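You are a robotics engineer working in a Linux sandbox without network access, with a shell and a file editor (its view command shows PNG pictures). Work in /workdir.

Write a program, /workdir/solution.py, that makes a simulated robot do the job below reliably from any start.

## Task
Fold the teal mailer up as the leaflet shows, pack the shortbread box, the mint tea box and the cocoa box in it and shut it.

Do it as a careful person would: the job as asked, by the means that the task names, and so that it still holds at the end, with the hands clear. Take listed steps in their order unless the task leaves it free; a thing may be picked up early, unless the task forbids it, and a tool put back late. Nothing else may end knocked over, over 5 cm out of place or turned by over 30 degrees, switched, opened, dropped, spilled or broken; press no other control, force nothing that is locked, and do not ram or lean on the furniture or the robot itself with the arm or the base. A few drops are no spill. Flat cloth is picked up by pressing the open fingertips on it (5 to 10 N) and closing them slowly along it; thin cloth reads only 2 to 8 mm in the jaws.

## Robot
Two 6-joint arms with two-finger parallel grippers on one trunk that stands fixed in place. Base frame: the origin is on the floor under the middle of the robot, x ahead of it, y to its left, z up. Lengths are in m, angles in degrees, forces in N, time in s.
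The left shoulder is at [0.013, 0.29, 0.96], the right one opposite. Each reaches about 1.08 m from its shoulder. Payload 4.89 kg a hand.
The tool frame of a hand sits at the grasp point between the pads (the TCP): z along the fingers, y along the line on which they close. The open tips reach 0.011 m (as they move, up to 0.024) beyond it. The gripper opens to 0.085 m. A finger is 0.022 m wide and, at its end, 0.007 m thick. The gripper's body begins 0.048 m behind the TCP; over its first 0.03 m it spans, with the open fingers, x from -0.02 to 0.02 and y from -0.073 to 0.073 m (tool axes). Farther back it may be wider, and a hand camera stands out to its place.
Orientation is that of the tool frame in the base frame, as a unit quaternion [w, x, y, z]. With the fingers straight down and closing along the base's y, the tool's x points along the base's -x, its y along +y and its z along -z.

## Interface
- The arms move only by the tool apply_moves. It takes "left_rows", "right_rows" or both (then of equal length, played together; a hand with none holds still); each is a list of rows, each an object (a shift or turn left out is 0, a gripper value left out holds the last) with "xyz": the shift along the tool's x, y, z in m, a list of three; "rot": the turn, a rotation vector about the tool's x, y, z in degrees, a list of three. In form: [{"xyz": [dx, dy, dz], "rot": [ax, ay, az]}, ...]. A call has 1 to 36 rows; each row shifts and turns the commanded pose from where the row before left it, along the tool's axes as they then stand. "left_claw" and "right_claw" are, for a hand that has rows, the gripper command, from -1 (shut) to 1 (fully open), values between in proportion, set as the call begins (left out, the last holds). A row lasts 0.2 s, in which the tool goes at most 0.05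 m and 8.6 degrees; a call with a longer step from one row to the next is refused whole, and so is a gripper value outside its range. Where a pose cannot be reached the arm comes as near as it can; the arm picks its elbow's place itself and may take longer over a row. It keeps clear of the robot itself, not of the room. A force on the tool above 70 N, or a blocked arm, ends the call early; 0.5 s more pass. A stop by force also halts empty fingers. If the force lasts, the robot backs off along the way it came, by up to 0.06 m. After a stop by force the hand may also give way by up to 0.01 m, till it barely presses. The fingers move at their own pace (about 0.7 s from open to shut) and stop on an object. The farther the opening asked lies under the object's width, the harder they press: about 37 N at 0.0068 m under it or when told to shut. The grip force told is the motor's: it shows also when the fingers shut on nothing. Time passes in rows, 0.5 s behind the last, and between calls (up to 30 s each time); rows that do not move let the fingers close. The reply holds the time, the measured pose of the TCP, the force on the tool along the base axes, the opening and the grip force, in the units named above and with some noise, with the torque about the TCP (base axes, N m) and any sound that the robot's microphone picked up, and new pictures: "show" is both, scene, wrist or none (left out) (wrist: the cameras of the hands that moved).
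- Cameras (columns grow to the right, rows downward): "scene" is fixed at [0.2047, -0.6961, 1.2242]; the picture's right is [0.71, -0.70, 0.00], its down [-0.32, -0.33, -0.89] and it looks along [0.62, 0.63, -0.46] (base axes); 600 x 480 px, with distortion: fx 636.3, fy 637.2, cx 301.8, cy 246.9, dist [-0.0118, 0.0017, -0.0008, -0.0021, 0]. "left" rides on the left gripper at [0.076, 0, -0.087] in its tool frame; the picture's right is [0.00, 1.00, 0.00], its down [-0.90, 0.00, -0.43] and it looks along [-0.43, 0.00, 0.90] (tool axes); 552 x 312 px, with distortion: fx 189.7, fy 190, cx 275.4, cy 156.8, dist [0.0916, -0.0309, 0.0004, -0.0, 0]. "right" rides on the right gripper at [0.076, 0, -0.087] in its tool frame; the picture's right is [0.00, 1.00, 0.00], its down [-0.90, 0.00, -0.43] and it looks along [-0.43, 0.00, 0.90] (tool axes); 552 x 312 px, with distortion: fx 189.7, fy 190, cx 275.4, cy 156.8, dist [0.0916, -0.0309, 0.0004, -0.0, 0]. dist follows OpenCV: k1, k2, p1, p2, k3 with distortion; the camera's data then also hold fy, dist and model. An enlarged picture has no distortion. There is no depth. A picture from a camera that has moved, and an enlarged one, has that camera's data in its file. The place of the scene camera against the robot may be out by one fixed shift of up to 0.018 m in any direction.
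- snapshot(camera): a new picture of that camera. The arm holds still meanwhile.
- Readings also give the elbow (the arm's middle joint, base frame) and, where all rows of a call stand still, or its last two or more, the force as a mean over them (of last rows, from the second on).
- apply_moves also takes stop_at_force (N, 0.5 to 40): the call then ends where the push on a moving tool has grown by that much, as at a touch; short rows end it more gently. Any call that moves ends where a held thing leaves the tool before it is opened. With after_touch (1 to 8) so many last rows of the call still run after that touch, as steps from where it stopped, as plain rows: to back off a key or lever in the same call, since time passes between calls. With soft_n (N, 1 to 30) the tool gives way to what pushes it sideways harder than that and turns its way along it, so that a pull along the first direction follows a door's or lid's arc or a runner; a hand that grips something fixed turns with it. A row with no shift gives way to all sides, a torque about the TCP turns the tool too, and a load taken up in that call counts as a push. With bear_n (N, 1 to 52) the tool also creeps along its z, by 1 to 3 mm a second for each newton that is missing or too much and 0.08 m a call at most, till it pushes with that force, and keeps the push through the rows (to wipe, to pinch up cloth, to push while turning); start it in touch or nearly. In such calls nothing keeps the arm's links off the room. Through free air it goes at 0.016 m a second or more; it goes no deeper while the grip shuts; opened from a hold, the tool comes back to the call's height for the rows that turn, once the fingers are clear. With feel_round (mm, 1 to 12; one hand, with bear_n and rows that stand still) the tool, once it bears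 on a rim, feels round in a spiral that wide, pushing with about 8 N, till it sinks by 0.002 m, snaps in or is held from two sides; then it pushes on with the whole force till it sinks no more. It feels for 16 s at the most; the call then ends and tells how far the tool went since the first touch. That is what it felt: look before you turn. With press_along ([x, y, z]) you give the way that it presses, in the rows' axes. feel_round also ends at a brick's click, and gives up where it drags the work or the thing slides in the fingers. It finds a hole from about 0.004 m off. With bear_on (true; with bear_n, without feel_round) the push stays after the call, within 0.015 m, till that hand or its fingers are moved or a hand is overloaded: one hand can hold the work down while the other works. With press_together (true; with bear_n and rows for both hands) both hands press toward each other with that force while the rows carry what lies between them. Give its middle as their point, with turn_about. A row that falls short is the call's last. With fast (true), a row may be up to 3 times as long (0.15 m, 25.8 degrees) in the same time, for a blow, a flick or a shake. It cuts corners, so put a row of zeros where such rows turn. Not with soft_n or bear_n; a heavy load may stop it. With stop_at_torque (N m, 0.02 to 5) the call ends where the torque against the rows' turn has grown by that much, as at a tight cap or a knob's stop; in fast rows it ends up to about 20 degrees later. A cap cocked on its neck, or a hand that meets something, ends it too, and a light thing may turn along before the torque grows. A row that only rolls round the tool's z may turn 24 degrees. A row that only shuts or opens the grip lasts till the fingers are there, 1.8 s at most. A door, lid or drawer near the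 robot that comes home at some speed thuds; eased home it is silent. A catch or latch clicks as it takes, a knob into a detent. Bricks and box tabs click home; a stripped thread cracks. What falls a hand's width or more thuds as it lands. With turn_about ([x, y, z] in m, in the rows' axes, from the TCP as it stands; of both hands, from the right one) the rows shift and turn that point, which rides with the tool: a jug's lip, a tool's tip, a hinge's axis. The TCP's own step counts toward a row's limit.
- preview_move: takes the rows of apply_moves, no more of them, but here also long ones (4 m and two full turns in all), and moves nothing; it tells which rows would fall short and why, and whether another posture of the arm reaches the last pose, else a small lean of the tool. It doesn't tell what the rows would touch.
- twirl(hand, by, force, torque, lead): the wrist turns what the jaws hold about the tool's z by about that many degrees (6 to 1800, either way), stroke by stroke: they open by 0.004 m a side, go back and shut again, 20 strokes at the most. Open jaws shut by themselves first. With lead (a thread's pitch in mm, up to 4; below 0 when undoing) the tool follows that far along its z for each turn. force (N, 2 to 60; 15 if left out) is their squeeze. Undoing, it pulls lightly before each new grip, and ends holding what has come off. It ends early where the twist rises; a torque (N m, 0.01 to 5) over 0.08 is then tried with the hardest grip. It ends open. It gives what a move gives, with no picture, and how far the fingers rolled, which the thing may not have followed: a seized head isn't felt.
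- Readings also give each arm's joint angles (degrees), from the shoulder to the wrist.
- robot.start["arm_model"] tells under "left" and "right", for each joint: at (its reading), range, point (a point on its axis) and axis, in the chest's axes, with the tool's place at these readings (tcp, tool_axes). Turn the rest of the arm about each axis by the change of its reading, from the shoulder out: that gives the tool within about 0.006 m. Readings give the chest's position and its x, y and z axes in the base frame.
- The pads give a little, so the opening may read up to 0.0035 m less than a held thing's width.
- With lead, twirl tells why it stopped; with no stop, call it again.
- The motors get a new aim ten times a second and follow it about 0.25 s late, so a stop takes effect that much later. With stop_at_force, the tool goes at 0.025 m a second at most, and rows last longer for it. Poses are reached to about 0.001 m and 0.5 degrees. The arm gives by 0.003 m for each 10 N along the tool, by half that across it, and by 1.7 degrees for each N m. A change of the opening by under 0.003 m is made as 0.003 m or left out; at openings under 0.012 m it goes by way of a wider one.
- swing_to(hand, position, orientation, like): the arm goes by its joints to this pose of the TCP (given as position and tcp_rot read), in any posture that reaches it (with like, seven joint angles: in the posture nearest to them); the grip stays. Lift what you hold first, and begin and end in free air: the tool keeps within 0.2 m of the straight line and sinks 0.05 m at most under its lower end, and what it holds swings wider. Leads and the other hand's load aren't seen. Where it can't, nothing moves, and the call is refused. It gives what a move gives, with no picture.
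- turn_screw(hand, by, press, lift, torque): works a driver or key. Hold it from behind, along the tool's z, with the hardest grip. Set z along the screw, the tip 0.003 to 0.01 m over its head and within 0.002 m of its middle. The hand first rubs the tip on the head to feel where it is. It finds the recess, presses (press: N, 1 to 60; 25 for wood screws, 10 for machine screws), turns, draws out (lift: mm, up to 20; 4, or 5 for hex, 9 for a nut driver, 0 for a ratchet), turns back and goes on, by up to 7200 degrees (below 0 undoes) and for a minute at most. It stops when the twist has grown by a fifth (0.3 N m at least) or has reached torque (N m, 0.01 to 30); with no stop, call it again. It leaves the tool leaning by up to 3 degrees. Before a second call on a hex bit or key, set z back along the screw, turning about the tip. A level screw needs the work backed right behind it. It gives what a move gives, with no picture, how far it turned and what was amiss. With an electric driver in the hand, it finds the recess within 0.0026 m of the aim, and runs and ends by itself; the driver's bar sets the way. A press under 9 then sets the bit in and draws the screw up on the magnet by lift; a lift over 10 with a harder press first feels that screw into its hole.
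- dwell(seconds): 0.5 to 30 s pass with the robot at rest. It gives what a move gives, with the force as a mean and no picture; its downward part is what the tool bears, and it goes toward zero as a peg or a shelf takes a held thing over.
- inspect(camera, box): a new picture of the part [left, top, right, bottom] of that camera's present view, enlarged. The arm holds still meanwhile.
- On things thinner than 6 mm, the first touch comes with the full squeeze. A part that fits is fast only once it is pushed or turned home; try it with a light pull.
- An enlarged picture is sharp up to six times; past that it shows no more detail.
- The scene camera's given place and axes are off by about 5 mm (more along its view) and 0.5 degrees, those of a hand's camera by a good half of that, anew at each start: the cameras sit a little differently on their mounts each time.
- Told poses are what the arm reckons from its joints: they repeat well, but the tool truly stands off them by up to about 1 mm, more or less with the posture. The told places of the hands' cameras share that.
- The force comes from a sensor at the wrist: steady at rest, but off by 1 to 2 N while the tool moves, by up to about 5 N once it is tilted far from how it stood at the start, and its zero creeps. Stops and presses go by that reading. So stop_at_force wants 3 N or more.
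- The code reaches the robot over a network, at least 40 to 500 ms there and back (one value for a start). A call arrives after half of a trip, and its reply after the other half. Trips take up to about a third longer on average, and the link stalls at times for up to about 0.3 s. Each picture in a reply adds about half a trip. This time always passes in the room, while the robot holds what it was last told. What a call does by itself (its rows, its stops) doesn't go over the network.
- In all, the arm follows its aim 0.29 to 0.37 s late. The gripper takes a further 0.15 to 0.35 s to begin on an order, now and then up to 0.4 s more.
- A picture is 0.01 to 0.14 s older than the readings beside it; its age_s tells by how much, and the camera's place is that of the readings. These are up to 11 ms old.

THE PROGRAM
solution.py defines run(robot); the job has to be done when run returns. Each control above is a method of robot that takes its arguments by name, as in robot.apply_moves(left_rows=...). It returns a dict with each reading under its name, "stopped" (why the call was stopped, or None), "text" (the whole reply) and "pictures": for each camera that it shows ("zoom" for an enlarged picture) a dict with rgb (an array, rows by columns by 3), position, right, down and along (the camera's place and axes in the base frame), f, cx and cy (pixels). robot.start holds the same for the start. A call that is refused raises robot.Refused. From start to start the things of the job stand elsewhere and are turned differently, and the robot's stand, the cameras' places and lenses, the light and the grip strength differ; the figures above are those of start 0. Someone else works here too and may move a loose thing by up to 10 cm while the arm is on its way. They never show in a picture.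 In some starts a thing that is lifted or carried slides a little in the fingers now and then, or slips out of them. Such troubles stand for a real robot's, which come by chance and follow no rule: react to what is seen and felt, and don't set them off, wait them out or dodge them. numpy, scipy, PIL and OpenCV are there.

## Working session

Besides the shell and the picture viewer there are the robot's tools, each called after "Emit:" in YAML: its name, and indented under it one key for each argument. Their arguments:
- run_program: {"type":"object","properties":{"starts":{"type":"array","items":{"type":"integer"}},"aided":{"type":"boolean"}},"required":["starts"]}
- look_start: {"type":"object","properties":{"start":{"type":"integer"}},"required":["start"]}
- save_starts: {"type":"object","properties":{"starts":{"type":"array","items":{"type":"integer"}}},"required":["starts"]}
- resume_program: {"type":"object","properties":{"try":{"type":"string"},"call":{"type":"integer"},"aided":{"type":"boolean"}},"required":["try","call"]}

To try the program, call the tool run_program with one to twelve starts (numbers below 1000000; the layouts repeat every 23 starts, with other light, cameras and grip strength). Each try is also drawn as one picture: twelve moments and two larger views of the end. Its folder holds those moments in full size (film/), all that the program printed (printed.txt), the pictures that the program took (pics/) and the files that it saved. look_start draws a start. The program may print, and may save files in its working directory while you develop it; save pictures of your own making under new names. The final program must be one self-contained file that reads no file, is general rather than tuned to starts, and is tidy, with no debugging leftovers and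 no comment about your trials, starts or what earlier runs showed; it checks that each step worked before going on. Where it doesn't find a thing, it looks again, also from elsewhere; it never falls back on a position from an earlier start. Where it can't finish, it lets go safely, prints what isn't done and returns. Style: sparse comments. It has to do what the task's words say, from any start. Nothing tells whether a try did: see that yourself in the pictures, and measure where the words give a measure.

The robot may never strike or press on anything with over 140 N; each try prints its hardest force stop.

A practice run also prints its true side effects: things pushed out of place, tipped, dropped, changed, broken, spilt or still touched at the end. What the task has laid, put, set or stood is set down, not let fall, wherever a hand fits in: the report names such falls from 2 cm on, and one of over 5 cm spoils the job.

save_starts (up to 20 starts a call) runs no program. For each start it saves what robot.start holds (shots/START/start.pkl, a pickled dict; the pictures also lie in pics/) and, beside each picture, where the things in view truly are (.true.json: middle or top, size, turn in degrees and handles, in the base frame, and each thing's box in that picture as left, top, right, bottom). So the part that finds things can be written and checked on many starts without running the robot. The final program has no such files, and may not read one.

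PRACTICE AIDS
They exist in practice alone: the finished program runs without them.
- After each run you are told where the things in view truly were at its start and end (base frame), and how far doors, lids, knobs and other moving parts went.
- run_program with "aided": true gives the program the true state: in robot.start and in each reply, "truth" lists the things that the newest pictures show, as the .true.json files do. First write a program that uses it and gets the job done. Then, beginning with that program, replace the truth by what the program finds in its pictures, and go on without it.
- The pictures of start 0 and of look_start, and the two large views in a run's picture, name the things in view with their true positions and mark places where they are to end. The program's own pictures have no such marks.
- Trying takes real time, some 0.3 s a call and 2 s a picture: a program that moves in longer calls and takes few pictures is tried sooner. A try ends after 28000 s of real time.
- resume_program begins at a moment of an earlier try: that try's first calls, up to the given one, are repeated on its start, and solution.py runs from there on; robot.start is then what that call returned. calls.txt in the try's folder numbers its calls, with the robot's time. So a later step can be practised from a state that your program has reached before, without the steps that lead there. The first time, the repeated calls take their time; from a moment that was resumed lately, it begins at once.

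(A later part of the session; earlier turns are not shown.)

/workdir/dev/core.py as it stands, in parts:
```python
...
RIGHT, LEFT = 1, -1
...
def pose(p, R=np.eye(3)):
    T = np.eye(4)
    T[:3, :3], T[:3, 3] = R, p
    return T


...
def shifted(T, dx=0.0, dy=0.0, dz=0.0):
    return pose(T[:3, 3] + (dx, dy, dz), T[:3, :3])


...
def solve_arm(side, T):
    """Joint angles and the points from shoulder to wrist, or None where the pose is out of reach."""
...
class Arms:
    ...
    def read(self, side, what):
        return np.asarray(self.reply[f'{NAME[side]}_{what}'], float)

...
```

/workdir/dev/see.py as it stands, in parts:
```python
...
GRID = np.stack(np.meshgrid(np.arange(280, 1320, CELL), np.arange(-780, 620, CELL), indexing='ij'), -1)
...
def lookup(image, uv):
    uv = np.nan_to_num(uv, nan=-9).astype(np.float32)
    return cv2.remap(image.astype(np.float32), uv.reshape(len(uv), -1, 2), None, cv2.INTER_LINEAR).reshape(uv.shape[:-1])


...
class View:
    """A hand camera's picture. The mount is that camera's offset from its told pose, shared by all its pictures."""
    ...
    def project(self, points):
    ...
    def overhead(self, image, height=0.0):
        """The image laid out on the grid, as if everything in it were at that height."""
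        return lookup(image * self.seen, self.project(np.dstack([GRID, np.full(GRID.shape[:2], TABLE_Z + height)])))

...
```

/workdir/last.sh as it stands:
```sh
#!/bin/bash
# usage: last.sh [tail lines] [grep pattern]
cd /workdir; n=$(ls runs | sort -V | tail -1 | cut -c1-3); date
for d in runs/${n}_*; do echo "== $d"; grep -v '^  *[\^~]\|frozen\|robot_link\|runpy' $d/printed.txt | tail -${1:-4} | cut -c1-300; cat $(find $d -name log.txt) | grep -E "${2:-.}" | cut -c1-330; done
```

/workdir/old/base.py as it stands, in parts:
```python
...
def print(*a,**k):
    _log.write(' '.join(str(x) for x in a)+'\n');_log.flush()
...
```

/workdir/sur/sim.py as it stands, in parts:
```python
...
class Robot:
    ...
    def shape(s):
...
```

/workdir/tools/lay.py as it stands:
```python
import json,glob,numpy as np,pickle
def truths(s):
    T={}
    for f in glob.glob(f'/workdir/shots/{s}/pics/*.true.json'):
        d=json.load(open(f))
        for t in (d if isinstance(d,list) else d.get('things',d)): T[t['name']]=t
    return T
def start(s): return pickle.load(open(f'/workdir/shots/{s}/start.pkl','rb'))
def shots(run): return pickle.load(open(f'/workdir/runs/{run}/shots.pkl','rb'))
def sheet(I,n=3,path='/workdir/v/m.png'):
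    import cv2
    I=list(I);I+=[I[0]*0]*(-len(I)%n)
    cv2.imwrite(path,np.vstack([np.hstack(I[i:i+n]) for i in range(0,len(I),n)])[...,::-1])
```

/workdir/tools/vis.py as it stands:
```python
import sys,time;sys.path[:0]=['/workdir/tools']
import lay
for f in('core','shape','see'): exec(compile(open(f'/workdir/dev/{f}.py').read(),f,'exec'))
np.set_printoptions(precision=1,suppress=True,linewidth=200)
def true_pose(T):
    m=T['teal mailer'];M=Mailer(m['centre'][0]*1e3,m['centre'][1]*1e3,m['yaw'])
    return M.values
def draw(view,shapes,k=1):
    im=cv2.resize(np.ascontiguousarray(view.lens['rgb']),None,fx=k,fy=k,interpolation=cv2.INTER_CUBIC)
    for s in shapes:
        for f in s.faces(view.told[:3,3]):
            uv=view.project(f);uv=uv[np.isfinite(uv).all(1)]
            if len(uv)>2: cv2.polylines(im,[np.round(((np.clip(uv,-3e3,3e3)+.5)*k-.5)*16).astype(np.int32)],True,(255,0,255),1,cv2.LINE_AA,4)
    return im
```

```bash
cd /workdir; ./last.sh
```

```text
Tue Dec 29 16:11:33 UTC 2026
== runs/029_start13
   9.8 survey      [841.3, -57.4, 89.0] err [1.3, -0.4, 0.0] 0.99 [0.0, 570.22]
   9.8 shortbread  [924.65, -350.29, 71.79] h 30.0 q 0.9 err [-0.3, 0.7, -1.2]
   9.8 mint tea    [1000.35, 192.71, 116.65] h 36.0 q 0.93 err [-0.7, -0.3, 0.7]
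   9.8 cocoa       [667.71, -281.5, 16.14] h 34.0 q 0.82 err [2.7, 0.5, 1.1]
  15.2 cocoa       [667.46, -282.39, 14.68] h 34.0 q 0.89 err [2.5, -0.4, -0.3]
  23.0 gripped     41.6 6.8
  29.0 set down    0.14 41.6 6.9
  35.0 shortbread  [926.32, -351.41, 72.88] h 30.0 q 0.94 err [1.3, -0.4, -0.1]
  42.1 gripped     44.8 6.7
  47.5 set down    -0.1 44.8 7.1
  53.4 mint tea    [1001.63, 193.68, 116.21] h 36.0 q 0.91 err [0.6, 0.7, 0.2]
  61.3 gripped     44.8 6.1
  67.8 set down    -0.22 44.8 6.2
FAILED stopped in row 2 (left hand): the arm was blocked; the commanded pose is now the measured one the tool's z of: [90.0, -250.0]
the left forearm leant on something, up to 22 N
chest position: [-0.0001, -0.0, 0.9601]
chest axes: [[1.0, 0.0001, 0.0], [-0.0001, 1.0, 0.0], [0.0, 0.0, 1.0]]
stops so far: 1
stopped in row 2 (left hand): the arm was blocked; the commanded pose is now the measured one
```

```bash
cd /workdir; tail -5 runs/029_start13/calls.txt | cut -c1-700; ls runs/029_start13 runs/029_start13/film
```

```text
32 61.3 s apply_moves
33 65.0 s apply_moves
34 67.8 s apply_moves
35 69.7 s apply_moves
36 71.1 s apply_moves
runs/029_start13:
calls.txt
film
film.png
log.txt
pics
printed.txt
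shots.pkl
solution.py

runs/029_start13/film:
00_0s.png
01_5s.png
02_10s.png
03_23s.png
04_29s.png
05_35s.png
06_42s.png
07_47s.png
08_53s.png
09_65s.png
10_71s.png
11_71s.png
```

View /workdir/runs/029_start13/film.png

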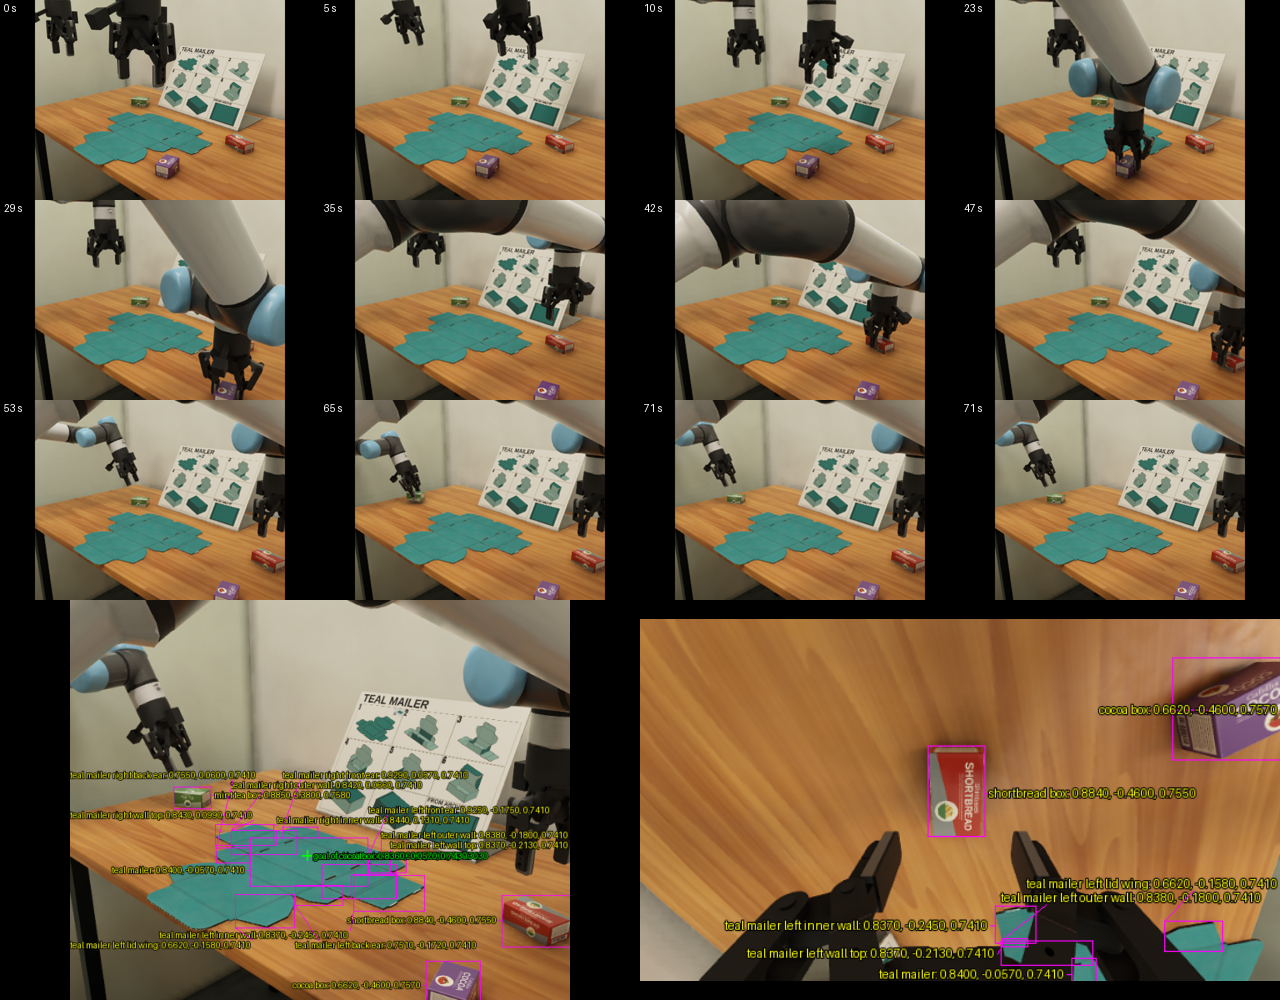

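```bash
cd /workdir; cat > /tmp/a.py <<'E'
exec(open('/workdir/tools/vis.py').read())
S=lay.shots('029_start13');print([(s['name'],round(s['t'])) for s in S])
V=[View(s['pic'],s['mount']) for s in S]
v=V[-1];R=v.told[:3,:3]
# tool from camera
Rc=np.array([[0,1,0],[-.902,0,-.431],[-.431,0,.902]]).T
Rt=R@Rc.T;T=pose(v.told[:3,3]-Rt@np.array([76,0,-87]),Rt);print(T[:3,3],Rt[:,2]*100,Rt[:,0]*100)
T2=shifted(T,884-1001.6,380-193.7);print(solve_arm(LEFT,T2))
lay.sheet([V[1].lens['rgb'],V[3].lens['rgb'],V[-1].lens['rgb'],V[2].lens['rgb']],2)
E
python3 /tmp/a.py
```

```text
[('right', 2), ('left', 2), ('right', 4), ('left', 4), ('right', 10), ('left', 10), ('right', 15), ('right', 35), ('left', 53)]
[984.3 223.9 853.4] [ 18.2 -36.9 -91.1] [-40.7  81.5 -41.1]
(array([-16. ,  46.8,  71.4, 122.8,  66.1, -78.5]), array([[ 359.7,  498.7, 1251. ],
       [ 691.8,  594. , 1065.8],
       [ 726.8,  472. , 1065.8],
       [ 822.6,  499.4, 1073.9]]))
```

View /workdir/v/m.png

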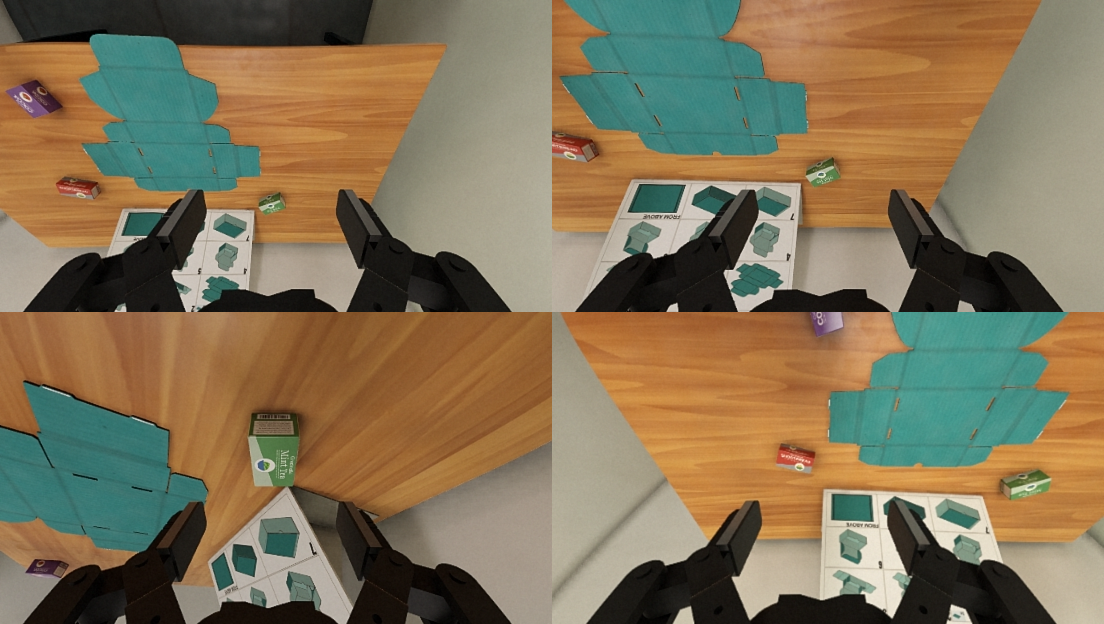

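```bash
cd /workdir; cat > /tmp/a.py <<'E'
exec(open('/workdir/tools/vis.py').read())
I=[]
G=np.stack(np.meshgrid(np.arange(-200,1800,8.),np.arange(-1500,1100,8.),indexing='ij'),-1)
for r in ['029_start13']+[f'027_start{k}' for k in (1,3,4,8,9,17)]:
    S=lay.shots(r);V=[View(s['pic'],np.zeros(6)) for s in S[:2]]
    ys=[]
    for v in V:
        w=v.overhead(v.mask['wood'])>.7; row=w[int((720-280)/4)];y=GRID[0,:,1][row];ys+=[(y.min(),y.max())]
        uv=v.project(np.c_[np.full(500,720),np.arange(-1000,1000,4),np.full(500,740)]);y=np.arange(-1000,1000,4)[lookup(v.mask['wood']*v.seen,uv)>.7];ys+=[(y.min(),y.max())]
    print(r,np.array(ys).ravel())
    im=0
    for v,sl in zip(V,(-1,1)):
        uv=v.project(np.dstack([G,np.zeros(G.shape[:2])]));im=im+np.dstack([lookup(v.lens['rgb'][...,c],uv) for c in range(3)])*(G[...,1:]*sl>-40*sl)
    im=np.clip(im*1.3,0,255).astype(np.uint8)[::-1,::-1].copy()
    for y in range(-1400,1100,200): cv2.putText(im,str(y//100),(int((1092-y)/8)-3,245),0,.3,(255,0,0));cv2.line(im,(int((1092-y)/8),225),(int((1092-y)/8),235),(255,0,0))
    I+=[im]
lay.sheet(I,4)
E
python3 /tmp/a.py
```

```text
029_start13 [-676.  332. -676.  332. -416.  512. -416.  512.]
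027_start1 [-680.  324. -680.  324. -424.  516. -424.  516.]
027_start3 [-744.  324. -744.  324. -424.  464. -424.  464.]
027_start4 [-728.  320. -728.  320. -424.  464. -424.  464.]
027_start8 [-724.  320. -724.  320. -424.  464. -424.  464.]
027_start9 [-680.  324. -680.  324. -416.  516. -416.  516.]
027_start17 [-680.  324. -680.  324. -424.  520. -424.  520.]
```

View /workdir/v/m.png

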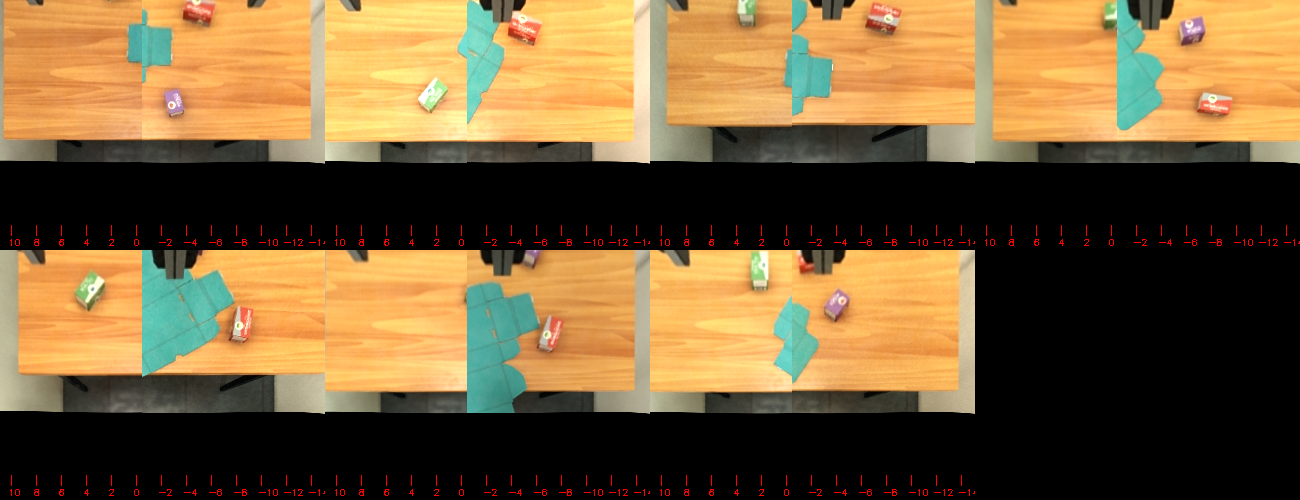

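```bash
cd /workdir; cat sur/kin.py; cat sur/run.py; sed -n 1,189p sur/sim.py | cut -c1-220
```

```text
"""kinematic dry run: joint ranges, stand clearance and arm-arm distance per step, over table positions"""
import sys,os,numpy as np,collections
os.chdir('/workdir/sur');from scipy.spatial.transform import Rotation as Rot
o=dict(a.split('=') for a in sys.argv[1:] if '=' in a)
src=''.join(open(f'/workdir/dev/{a}.py').read() for a in sys.argv[1:] if '=' not in a)
S=collections.defaultdict(list)
def links(g,side,T):
    q,P=g['solve_arm'](side,T);ax=(P[2]-P[1])/127
    L=[(P[0],P[1],42),(P[1]-ax*50,P[2]+ax*55,45),(P[2]-(P[3]-P[2])*.5,P[3]+(P[3]-P[2])*.55,45),(P[3]-T[:3,2]*50,T[:3,3]-T[:3,2]*120,43)]
    pts=np.vstack([np.linspace(a,b,12) for a,b,r in L]);return q,P,pts,np.repeat([r for a,b,r in L],12)
for e in (530,625):
  for y in eval(o.get('ys','(-40,)')):
    g={'OPT':o};exec(src,g);g['JOINT_LOW'][:]=-999;g['JOINT_HIGH'][:]=999
    class R:
        def __init__(s):
            s.T={1:g['hand']((550,-300,1000),camera=180),-1:g['hand']((550,250,1000),camera=180)};s.buf=[];s.start=s.reply()
        def reply(s):
            r={'stopped':None,'text':'','time_s':0,'truth':[{'name':'teal mailer','centre':[(e+38)/1e3,y/1e3,.741],'yaw':-90}]}
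            for k,n in g['NAME'].items(): r.update({n+'_position':s.T[k][:3,3]/1e3,n+'_tcp_rot':np.roll(Rot.from_matrix(s.T[k][:3,:3]).as_quat(),1),n+'_ft_force':np.zeros(3),n+'_grip_width':0})
            return r
        def dwell(s,seconds): return s.reply()
        def apply_moves(s,**k):
            for i in range(len(k.get('left_rows') or k['right_rows'])):
                for h,n in g['NAME'].items():
                    if n+'_rows' in k: r=k[n+'_rows'][i];s.T[h]=s.T[h]@g['pose'](np.array(r['xyz'])*1e3,Rot.from_rotvec(r['rot'],degrees=True).as_matrix())
                A,B=links(g,1,s.T[1]),links(g,-1,s.T[-1])
                d=(np.linalg.norm(A[2][:,None]-B[2],axis=2)-A[3][:,None]-B[3]).min()
                st=min(max(p[0]-210,p[2]-850) for p in (A[1][2],B[1][2],A[1][3],B[1][3]))
                s.buf.append((*np.minimum(A[0],B[0])[2:],*np.maximum(A[0],B[0])[2:],d,st,min(np.where(X[2][:,0]+X[3]>e,X[2][:,2]-X[3],9999).min() for X in (A,B))-740))
            return s.reply()
    r=R();n=[0]
    def note(self,tag): S[(n[0],tag)]+=r.buf;r.buf=[];n[0]+=1
    g['Folder'].note=note
    try: g['run'](r)
    except Exception as x: print(e,y,repr(x),n)
for k,v in S.items():
    if v:
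        v=np.array(v);lo,hi=v.min(0),v.max(0);bad=(lo[:4]<(12,-60,10,-170)).any() or (hi[4:8]>(158,266,168,170)).any() or lo[8]<15 or lo[9]<0
        if bad or 'all' in o: print(k,'q3-6',[f'{a:.0f}..{b:.0f}' for a,b in zip(lo[:4],hi[4:8])],'arms %.0f stand %.0f table %.0f'%tuple(lo[8:]),'BAD'*int(bad))
import sys,pickle,traceback,os,time
sys.path.insert(0,'/workdir/sur');import sim
os.chdir('/workdir/sur');o=dict(a.split('=') for a in sys.argv[1:] if '=' in a)
src=''.join(open(f'/workdir/dev/{a}.py').read() for a in sys.argv[1:] if '=' not in a);open('all.py','w').write(src)
e=float(o.get('edge',.58));ST={'front wall':(89,135,73),'back wall':(89,135,73),'ear':(89.5,146,76),'outer wall':(90,90,48),'wall top':(90,98,50),'inner wall':(90,110,60),'lid':(-19,39,-14)}
if 'wing' in o: ST.update({'wing':(float(o['wing']),160,float(o['wing'])-7),'flap':(float(o.get('flap',56)),100,float(o.get('flap',56))-7)})
r=sim.Robot(e,(e+(.075 if 'folded' in o else .038),float(o.get('y',0)),-90),keep=float(o.get('keep',.54)),boxes=eval(o.get('boxes','{}')),state=ST if 'folded' in o else None);g={'OPT':o};exec(compile(src,'all.py','exec'),g);t=time.time()
try: g['run'](r)
except Exception: print([(x.name,x.lineno) for x in traceback.extract_tb(sys.exc_info()[2])][2:],repr(sys.exc_info()[1]),r.touched(),r.d.time)
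pickle.dump((r.meshes(),r.hist),open('hist.pkl','wb'));L=open('log.txt').read().replace('right','R').replace('left','L');i=L.find(o.get('from',''));print(L[max(0,L.rfind('\n',0,i)):] if 'from' in o else L,'real',round(time.time()-t))
"""Local stand-in for the robot: mailer, two grippers, table (geometry checks only)."""
import numpy as np, mujoco, cv2, pickle, copy
from scipy.spatial.transform import Rotation as Rot
from scipy.spatial import ConvexHull
EAR=[(90,61.5),(142,61.5),(145,65),(145,100),(120,113.5),(90,116)]
WING=[(82,226.5),(132,208),(132,169),(123,153),(115,141),(108,134),(97,125.5),(90,123),(82,121.5)]
def rect(a,b,c,d): return [(a,c),(b,c),(b,d),(a,d)]
PAN={'front wall':('base',(0,-58.9),(-1,0),rect(-90,90,-117.3,-58.9),180),
 'back wall':('base',(0,58.9),(1,0),rect(-90,90,58.9,117.9),180),
 'lid':('back wall',(0,117.9),(1,0),rect(-82.5,82.5,117.9,232.2),165),
 'tuck flap':('lid',(0,232.2),(1,0),[(-77.5,232.2),(77.5,232.2),(77.5,263),(71,278.5),(55.5,285),(-55.5,285),(-71,278.5),(-77.5,263)],155)}
for s,n in((1,'right'),(-1,'left')):
    m=lambda P,t=1:[(s*x,t*y) for x,y in P];ax=(0,-s)
    PAN[n+' front ear']=('front wall',(s*89.8,-88),ax,m(EAR,-1),55)
    PAN[n+' back ear']=('back wall',(s*89.8,88),ax,m(EAR),55)
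    PAN[n+' lid wing']=('lid',(s*82,174),ax,m(WING),75)
    PAN[n+' outer wall']=('base',(s*93.2,0),ax,m(rect(93.2,152.2,-60.3,60.3)),120)
    PAN[n+' wall top']=(n+' outer wall',(s*152.2,0),ax,m(rect(152.2,159.1,-56,56)),112)
    PAN[n+' inner wall']=(n+' wall top',(s*159.1,0),ax,m([(159.1,-56),(216,-53),(216,53),(159.1,56)]),112)
BOX={'shortbread box':(.08,.045,.03),'mint tea box':(.075,.045,.036),'cocoa box':(.06,.042,.034)}
def tipz(h): return np.interp(h,[0,.011,.0225,.033,.0425],[.024,.0235,.0215,.017,.011])
def f(v): return ' '.join('%.6g'%x for x in np.ravel(v))
def xml(edge,mpose,boxes,starts):
    A='';
    def body(n,o):
        nonlocal A
        par,piv,ax,P,L=PAN[n];piv=np.array(piv,float)
        A+=f'<mesh name="{n}" vertex="{f([[(x-piv[0])/1e3,(y-piv[1])/1e3,z] for x,y in P for z in(-.0015,.0015)])}"/>'
        hi=175
        return f'<body name="{n}" pos="{f([*(piv-o)/1e3,0])}"><joint name="{n}" axis="{ax[0]} {ax[1]} 0" range="-100 {hi}" armature="2e-5" damping="0.002"/><geom name="{n}" class="card" type="mesh" mesh="{n}"/>'+''.join(
    B=''.join(body(c,np.zeros(2)) for c in PAN if PAN[c][0]=='base')
    a=np.radians(mpose[2])/2
    W=f'<body name="base" pos="{mpose[0]} {mpose[1]} .7415" quat="{np.cos(a)} 0 0 {np.sin(a)}"><freejoint/><geom name="base" class="card" type="box" size=".0932 .0589 .0015"/>{B}</body>'
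    for n,(x,y,yaw) in boxes.items():
        a=np.radians(yaw)/2;s=np.array(BOX[n])/2
        W+=f'<body name="{n}" pos="{x} {y} {.74+s[2]}" quat="{np.cos(a)} 0 0 {np.sin(a)}"><freejoint/><geom name="{n}" type="box" size="{f(s)}" mass=".05"/></body>'
    A+=f'<mesh name="palm" vertex="{f([[x,s*y,z] for x in(-.02,.02) for s in(-1,1) for y,z in((.022,-.048),(.041,-.083),(.041,-.103))])}"/>'
    act=eq=''
    for i,h in enumerate(('left','right')):
        G=lambda n,r:f'<geom name="{h}:{n}" contype="{2<<i}" conaffinity="{1+(4>>i)}" mass="0.01" {r}/>'
        W+=f'<body name="{h}" gravcomp="1" pos="{f(starts[h])}" quat="0 0 1 0"><freejoint name="{h}"/><inertial pos="0 0 0" mass="3" diaginertia=".03 .03 .03"/>'
        W+=G('palm','type="mesh" mesh="palm"')+G('body','type="cylinder" size=".038 .05" pos="0 0 -.145"')+G('wrist','type="cylinder" size=".058 .055" pos="0 0 -.24"')
        W+=G('block','type="box" size=".012 .02 .018" pos="-.041 0 -.101"')+G('cam','type="box" size=".016 .014 .016" pos=".081 0 -.099"')+G('stalk','type="box" size=".02 .008 .008" pos=".05 0 -.112"')
        for s in(1,-1):
            W+=G(f'link{s}','type="box" size=".015 .006 .03"')+G(f'inner{s}','type="box" size=".0195 .004 .027"')+G(f'drive{s}','type="box" size=".013 .006 .018"')
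            W+=f'<body gravcomp="1" name="{h}{s}"><joint name="{h}{s}y" type="slide" axis="0 {s} 0" range="0 .0425" armature=".5" damping="150"/><joint name="{h}{s}z" type="slide" axis="0 0 1" armature=".5" damping="50"/
            W+=G(f'pad{s}',f'type="box" size=".011 .0035 .01875" pos="0 {s*.0035} -.01875"')+G(f'back{s}',f'type="box" size=".007 .003 .018" pos="0 {s*.0098} -.0245"')+G(f'fol{s}',f'type="box" size=".014 .014 .006" pos="
            act+=f'<position name="{h}{s}y" joint="{h}{s}y" kp="11000" forcerange="-37 37"/><position name="{h}{s}z" joint="{h}{s}z" kp="50000"/>'
        W+='</body>';eq+=f'<joint joint1="{h}1y" joint2="{h}-1y" solref=".004 1" solimp=".99 .999 .001"/>'
    return f'''<mujoco><option timestep="0.002" integrator="implicitfast" cone="elliptic" impratio="10"><flag multiccd="enable"/></option>
<default><geom friction="0.5" solref="0.004 1" solimp=".99 .999 .001"/><joint solreffriction=".004 1" solimpfriction=".999 .9999 .001" solreflimit=".004 1" solimplimit=".99 .999 .001"/><default class="card"><geom density
<asset>{A}</asset><worldbody><geom name="table" type="box" size=".35 .565 .015" pos="{edge+.35} -.085 .725"/>{W}</worldbody><equality>{eq}</equality><actuator>{act}</actuator></mujoco>'''
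class Refused(Exception): pass
class Robot:
    Refused=Refused
    def __init__(s,edge=0.58,mpose=(0.622,0,-90),boxes={},keep=0.54,state=None):
        st={'left':(0.55,0.25,1.04),'right':(0.55,-0.3,1.04)};s.edge=edge;s.keep=keep
        s.m=m=mujoco.MjModel.from_xml_string(xml(edge,mpose,boxes,st));s.d=d=mujoco.MjData(m);s.boxes=boxes
        s.cmd={h:np.array([[-1,0,0,p[0]],[0,1,0,p[1]],[0,0,-1,p[2]],[0,0,0,1.]]) for h,p in st.items()}
        s.aim={h:s.cmd[h].copy() for h in st};s.w={h:.0425 for h in st};s.wn=dict(s.w);s.F={h:np.zeros(3) for h in st};s.bear={}
        for h in st:
            for k in(1,-1): d.joint(f'{h}{k}y').qpos=.0425;d.joint(f'{h}{k}z').qpos=.011
        s.j=np.array([m.joint(n).id for n in PAN]);s.qa=m.jnt_qposadr[s.j];s.da=m.jnt_dofadr[s.j];s.L=np.array([p[4] for p in PAN.values()])/180
        s.mx=np.zeros(len(PAN));s.n0=np.zeros(len(PAN));s.lock={};s.hist=[];s.seen={};s.names=[m.geom(i).name for i in range(m.ngeom)];s.peak=0
        s.bid={h:m.body(h).id for h in st};s.hd={h:m.jnt_dofadr[m.joint(h).id] for h in st}
        for h in st: m.dof_damping[s.hd[h]:s.hd[h]+3]=350;m.dof_damping[s.hd[h]+3:s.hd[h]+6]=3
        for i,n in enumerate(PAN):
            for k,(q,mx,n0) in (state or {}).items():
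                if n.endswith(k): d.qpos[s.qa[i]]=np.radians(q);s.mx[i]=mx;s.n0[i]=n0
        s.shape();mujoco.mj_forward(m,d);s.start=s.reply()
    def shape(s):
        m,d=s.m,s.d
        for h in s.w:
            o=float(d.joint(h+'1y').qpos[0]);t=tipz(o)
            K=np.array([np.interp(o,[0,.0225,.0425],[.055,.061,.062]),np.interp(o,[0,.0225,.0425],[-.063,-.075,-.09])])
            for k in(1,-1):
                for n,a,b in(('link',(o+.0255,t-.049),K),('inner',(o+.008,t-.047),(.013,-.083)),('drive',K,(.031,-.09))):
                    g=m.geom(f'{h}:{n}{k}');a=np.array(a)*(k,1);b=np.array(b)*(k,1);c=(a+b)/2;an=-np.arctan2(*(a-b))
                    g.pos[:]=(0,*c);g.quat[:]=(np.cos(an/2),np.sin(an/2),0,0);g.size[2]=np.linalg.norm(a-b)/2+.003;m.geom_sameframe[g.id]=0
                    m.geom_rbound[g.id]=.1;m.geom_aabb[g.id,3:]=g.size
                d.actuator(f'{h}{k}y').ctrl=s.wn[h];d.actuator(f'{h}{k}z').ctrl=t
            b=s.bid[h];m.bvh_aabb[m.body_bvhadr[b]:m.body_bvhadr[b]+m.body_bvhnum[b]]=(0,0,0,.35,.35,.35)
    def crease(s,dt):
        q=np.degrees(s.d.qpos[s.qa]);s.mx=np.maximum(s.mx,np.abs(q));a=np.maximum(s.mx,21)
        M=np.interp(a,[21,35,50,180],[.27,.2,.17,.19])*s.L
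        el=np.interp(a,[21,40,72,113,131,161,180],[21,30,44,62,69,77,84])
        sg=np.sign(q-s.n0);over=np.maximum(np.abs(q-s.n0)-np.where(sg*s.n0<0,np.minimum(el,30),el),0);s.n0+=sg*over
        tgt=s.keep*q;cr=(q>40)&(tgt>s.n0);s.n0[cr]+=(tgt-s.n0)[cr]*dt/2.5
        k=M/(el+7.8);s.m.jnt_stiffness[s.j]=np.degrees(k);s.m.qpos_spring[s.qa]=np.radians(s.n0);s.m.dof_frictionloss[s.da]=k*7.8
        for n in('left','right'):
            i=[list(PAN).index(n+t) for t in(' outer wall',' wall top',' inner wall')]
            if abs(q[i[0]]-90)<5 and abs(q[i].sum()-270)<4 and q[i[1]]>75: s.lock[n]=1
            if n in s.lock:
                if len(s.lock)==2: i+=[0,1]
                s.m.jnt_stiffness[s.j[i]]=3;s.m.qpos_spring[s.qa[i]]=np.pi/2
    def tick(s):
        m,d=s.m,s.d
        for h in s.w: s.wn[h]+=np.clip(s.w[h]-s.wn[h],-.0012,.0012)
        s.shape();s.crease(.02)
        for h in s.w:
            b=s.bid[h];s.aim[h][:3,3]+=(s.cmd[h][:3,3]-s.aim[h][:3,3])*.25
            s.aim[h][:3,:3]=Rot.from_rotvec(Rot.from_matrix(s.cmd[h][:3,:3]@s.aim[h][:3,:3].T).as_rotvec()*.25).as_matrix()@s.aim[h][:3,:3]
            R=d.xmat[b].reshape(3,3);F=R@(np.array([6000,6000,3300])*(R.T@(s.aim[h][:3,3]-d.xpos[b])))
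            d.xfrc_applied[b,:3]=F;d.xfrc_applied[b,3:]=34*Rot.from_matrix(s.aim[h][:3,:3]@R.T).as_rotvec()
        mujoco.mj_step(m,d,10)
        for h in s.w: s.F[h]=np.zeros(3)
        c6=np.zeros(6)
        for i,c in enumerate(d.contact):
            a,b=s.names[c.geom1],s.names[c.geom2]
            if ':' in a or ':' in b:
                mujoco.mj_contactForce(m,d,i,c6);F=c.frame.reshape(3,3).T@c6[:3]
                for n,k in((a,-1),(b,1)):
                    if ':' in n: s.F[n.split(':')[0]]+=k*F
                key=tuple(sorted((a,b),key=lambda n:':' not in n))
                if c6[0]>.05 and not(key[1]=='base' and 'pad' in key[0]): s.seen[key]=max(s.seen.get(key,0),c6[0])
        s.peak=max(s.peak,*[np.linalg.norm(v) for v in s.F.values()])
        for h,(n,ax) in s.bear.items(): s.cmd[h][:3,3]+=ax*np.clip((n+s.F[h]@ax)*.0006,-.016,.016)*.02
        if round(d.time/.02)%25==0: s.hist.append(s.frame())
    def frame(s): return dict(t=s.d.time,pos=s.d.geom_xpos.copy(),mat=s.d.geom_xmat.copy(),size=s.m.geom_size.copy())
    def reply(s,stopped=None):
        d=s.d;r={'stopped':stopped,'text':'','time_s':round(d.time,1),'pictures':{}}
        for h in s.w:
            b=s.bid[h];r.update({h+'_position':d.xpos[b].round(4).tolist(),h+'_tcp_rot':d.xquat[b].tolist(),h+'_ft_force':s.F[h].round(1).tolist(),h+'_grip_width':round(2*float(d.joint(h+'1y').qpos[0]),4),h+'_grasp_force
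        T=[]
        for n,b in(('teal mailer','base'),*[(k,k) for k in s.boxes]):
            R=d.body(b).xmat;T.append({'name':n,'centre':d.body(b).xpos.round(4).tolist(),'yaw':round(np.degrees(np.arctan2(R[3],R[0])),1),'tilt':round(np.degrees(np.arccos(min(R[8],1))),1)})
        r['truth']=T+[{'name':'teal mailer '+n,'now':round(float(np.degrees(d.qpos[a])))} for n,a in zip(PAN,s.qa)]
        return r
    def touched(s):
        o=' '.join(f'[{a}~{b} {v:.0f}]' for (a,b),v in s.seen.items())+f' peak {s.peak:.0f}';s.seen={};s.peak=0;return o
    def dwell(s,seconds):
        for _ in range(int(seconds/.02)): s.tick()
        return s.reply()
    def apply_moves(s,left_rows=None,right_rows=None,left_claw=None,right_claw=None,show=None,stop_at_force=None,bear_n=None,bear_on=False,press_along=(0,0,1),**kw):
        rows={h:r for h,r in(('left',left_rows),('right',right_rows)) if r};stopped=None
        for h,c in(('left',left_claw),('right',right_claw)):
            if c is not None: s.w[h]=(c+1)*.02125-(.0035 if c==-1 else 0)
        for h in rows:
            s.bear.pop(h,None)
            if bear_n: s.bear[h]=(bear_n,s.cmd[h][:3,:3]@np.array(press_along,float))
        F0={h:s.F[h].copy() for h in rows}
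        for i in range(len(next(iter(rows.values())))):
            n=10
            for h in rows:
                L=np.linalg.norm(rows[h][i].get('xyz',(0,0,0)));assert L<=.0501 and np.linalg.norm(rows[h][i].get('rot',(0,0,0))[:2])<=8.61
                if stop_at_force: n=max(n,int(L/.025/.02))
            base={h:s.cmd[h].copy() for h in rows};prev={h:np.zeros(3) for h in rows}
            for k in range(n):
                for h in rows:
                    p=base[h][:3,:3]@np.array(rows[h][i].get('xyz',(0,0,0)))*(k+1)/n;s.cmd[h][:3,3]+=p-prev[h];prev[h]=p
                    s.cmd[h][:3,:3]=base[h][:3,:3]@Rot.from_rotvec(np.radians(rows[h][i].get('rot',(0,0,0)))*(k+1)/n).as_matrix()
                s.tick()
                if stop_at_force and any(np.linalg.norm(s.F[h]-F0[h])>stop_at_force for h in rows): stopped='the force changed by as much as was asked'
                if any(np.linalg.norm(s.F[h])>70 for h in rows): stopped='force over 70 N'
                if stopped: break
            if stopped:
                for h in rows: s.cmd[h][:3,3]=s.d.xpos[s.bid[h]];s.aim[h]=s.cmd[h].copy()
                break
        s.dwell(.5+(1 if bear_n else 0))
        if not bear_on:
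            for h in rows: s.bear.pop(h,None)
        return s.reply(stopped)
    def meshes(s):
        m=s.m;out=[]
        for i,n in enumerate(s.names):
            t=m.geom_type[i]
            if t==7: a=m.mesh_vertadr[m.geom_dataid[i]];P=m.mesh_vert[a:a+m.mesh_vertnum[m.geom_dataid[i]]].astype(float)
            elif t==5: P=np.array([[np.cos(a),np.sin(a),z] for a in np.arange(12)*np.pi/6 for z in(-1,1)],float)
            else: P=np.array([[x,y,z] for x in(-1,1) for y in(-1,1) for z in(-1,1)],float)
            out.append((n,int(t),P,ConvexHull(P).simplices))
        return out
def render(meshes,fr,centre,az,el,span=0.42,px=400):
    a,e=np.radians([az,el]);al=np.array([np.cos(a)*np.cos(e),np.sin(a)*np.cos(e),-np.sin(e)]);rt=np.array([np.sin(a),-np.cos(a),0]);C=np.array([rt,np.cross(al,rt),al])
    img=np.full((px,px,3),255,np.uint8);zb=np.full((px,px),1e9);ids=np.zeros((px,px),int);L=np.array([-.3,-.55,-.78])
    for i,(n,t,P,S) in enumerate(meshes):
        z=fr['size'][i];P=P if t==7 else P*((z[0],z[0],z[1]) if t==5 else z)
        Q=(P@fr['mat'][i].reshape(3,3).T+fr['pos'][i]-centre)@C.T/span*px+(px/2,px/2,0);mid=Q.mean(0)
        col=np.array((150,190,230) if n=='table' else ((60,60,230) if 'pad' in n else (170,130,110) if n[0]=='l' else (130,130,130)) if ':' in n else (60,200,60) if 'box' in n else (60,200,230) if 'ear' in n else (220,12
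        for tri in Q[S]:
            N=np.cross(tri[1]-tri[0],tri[2]-tri[0]);N/=np.linalg.norm(N)+1e-12
            if N@(tri[0]-mid)<0: N=-N
            if N[2]>-1e-3: continue
            lo=np.clip(np.floor(tri[:,:2].min(0)),0,px).astype(int);hi=np.clip(np.ceil(tri[:,:2].max(0))+1,0,px).astype(int)
            if (hi<=lo).any(): continue
            mk=np.zeros((hi[1]-lo[1],hi[0]-lo[0]),np.uint8);cv2.fillConvexPoly(mk,np.round((tri[:,:2]-lo)*16).astype(np.int32),1,shift=4)
            v,u=np.nonzero(mk);u=u+lo[0];v=v+lo[1];D=np.clip(tri[0,2]-(N[0]*(u-tri[0,0])+N[1]*(v-tri[0,1]))/N[2],tri[:,2].min(),tri[:,2].max());k=D<zb[v,u]
            zb[v[k],u[k]]=D[k];img[v[k],u[k]]=col*(.55+.45*max(N@L,0));ids[v[k],u[k]]=i
    img[:-1,:-1][(ids[:-1,:-1]!=ids[1:,:-1])|(ids[:-1,:-1]!=ids[:-1,1:])]//=2
    cv2.putText(img,'%.1f'%fr['t'],(4,14),0,.45,(0,0,0));return img
```

```bash
cd /workdir; python3 - <<'E'
s=open('sur/kin.py').read()
s=s.replace("for X in (A,B))-740))","for X in (A,B))-740,-B[1][:,1].max()))").replace("or lo[9]<0","or lo[9]<0 or lo[11]<-490").replace("table %.0f'%","table %.0f wall %.0f'%").replace("for e in (530,625)","for e in (570,620)")
open('sur/kin.py','w').write(s)
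E
python3 sur/kin.py core shape see eyes fold shut dbg t1;python3 sur/kin.py core shape see eyes fold shut dbg t2
```

```text
(6, 'front over') q3-6 ['76..140', '119..220', '90..104', '2..32'] arms 14 stand 24 table 99 wall -295 BAD
(7, 'front') q3-6 ['78..137', '121..205', '90..102', '2..27'] arms 14 stand 78 table 99 wall -280 BAD
(7, 'wing 90') q3-6 ['72..118', '83..160', '22..98', '2..89'] arms 143 stand 220 table 98 wall -500 BAD
```

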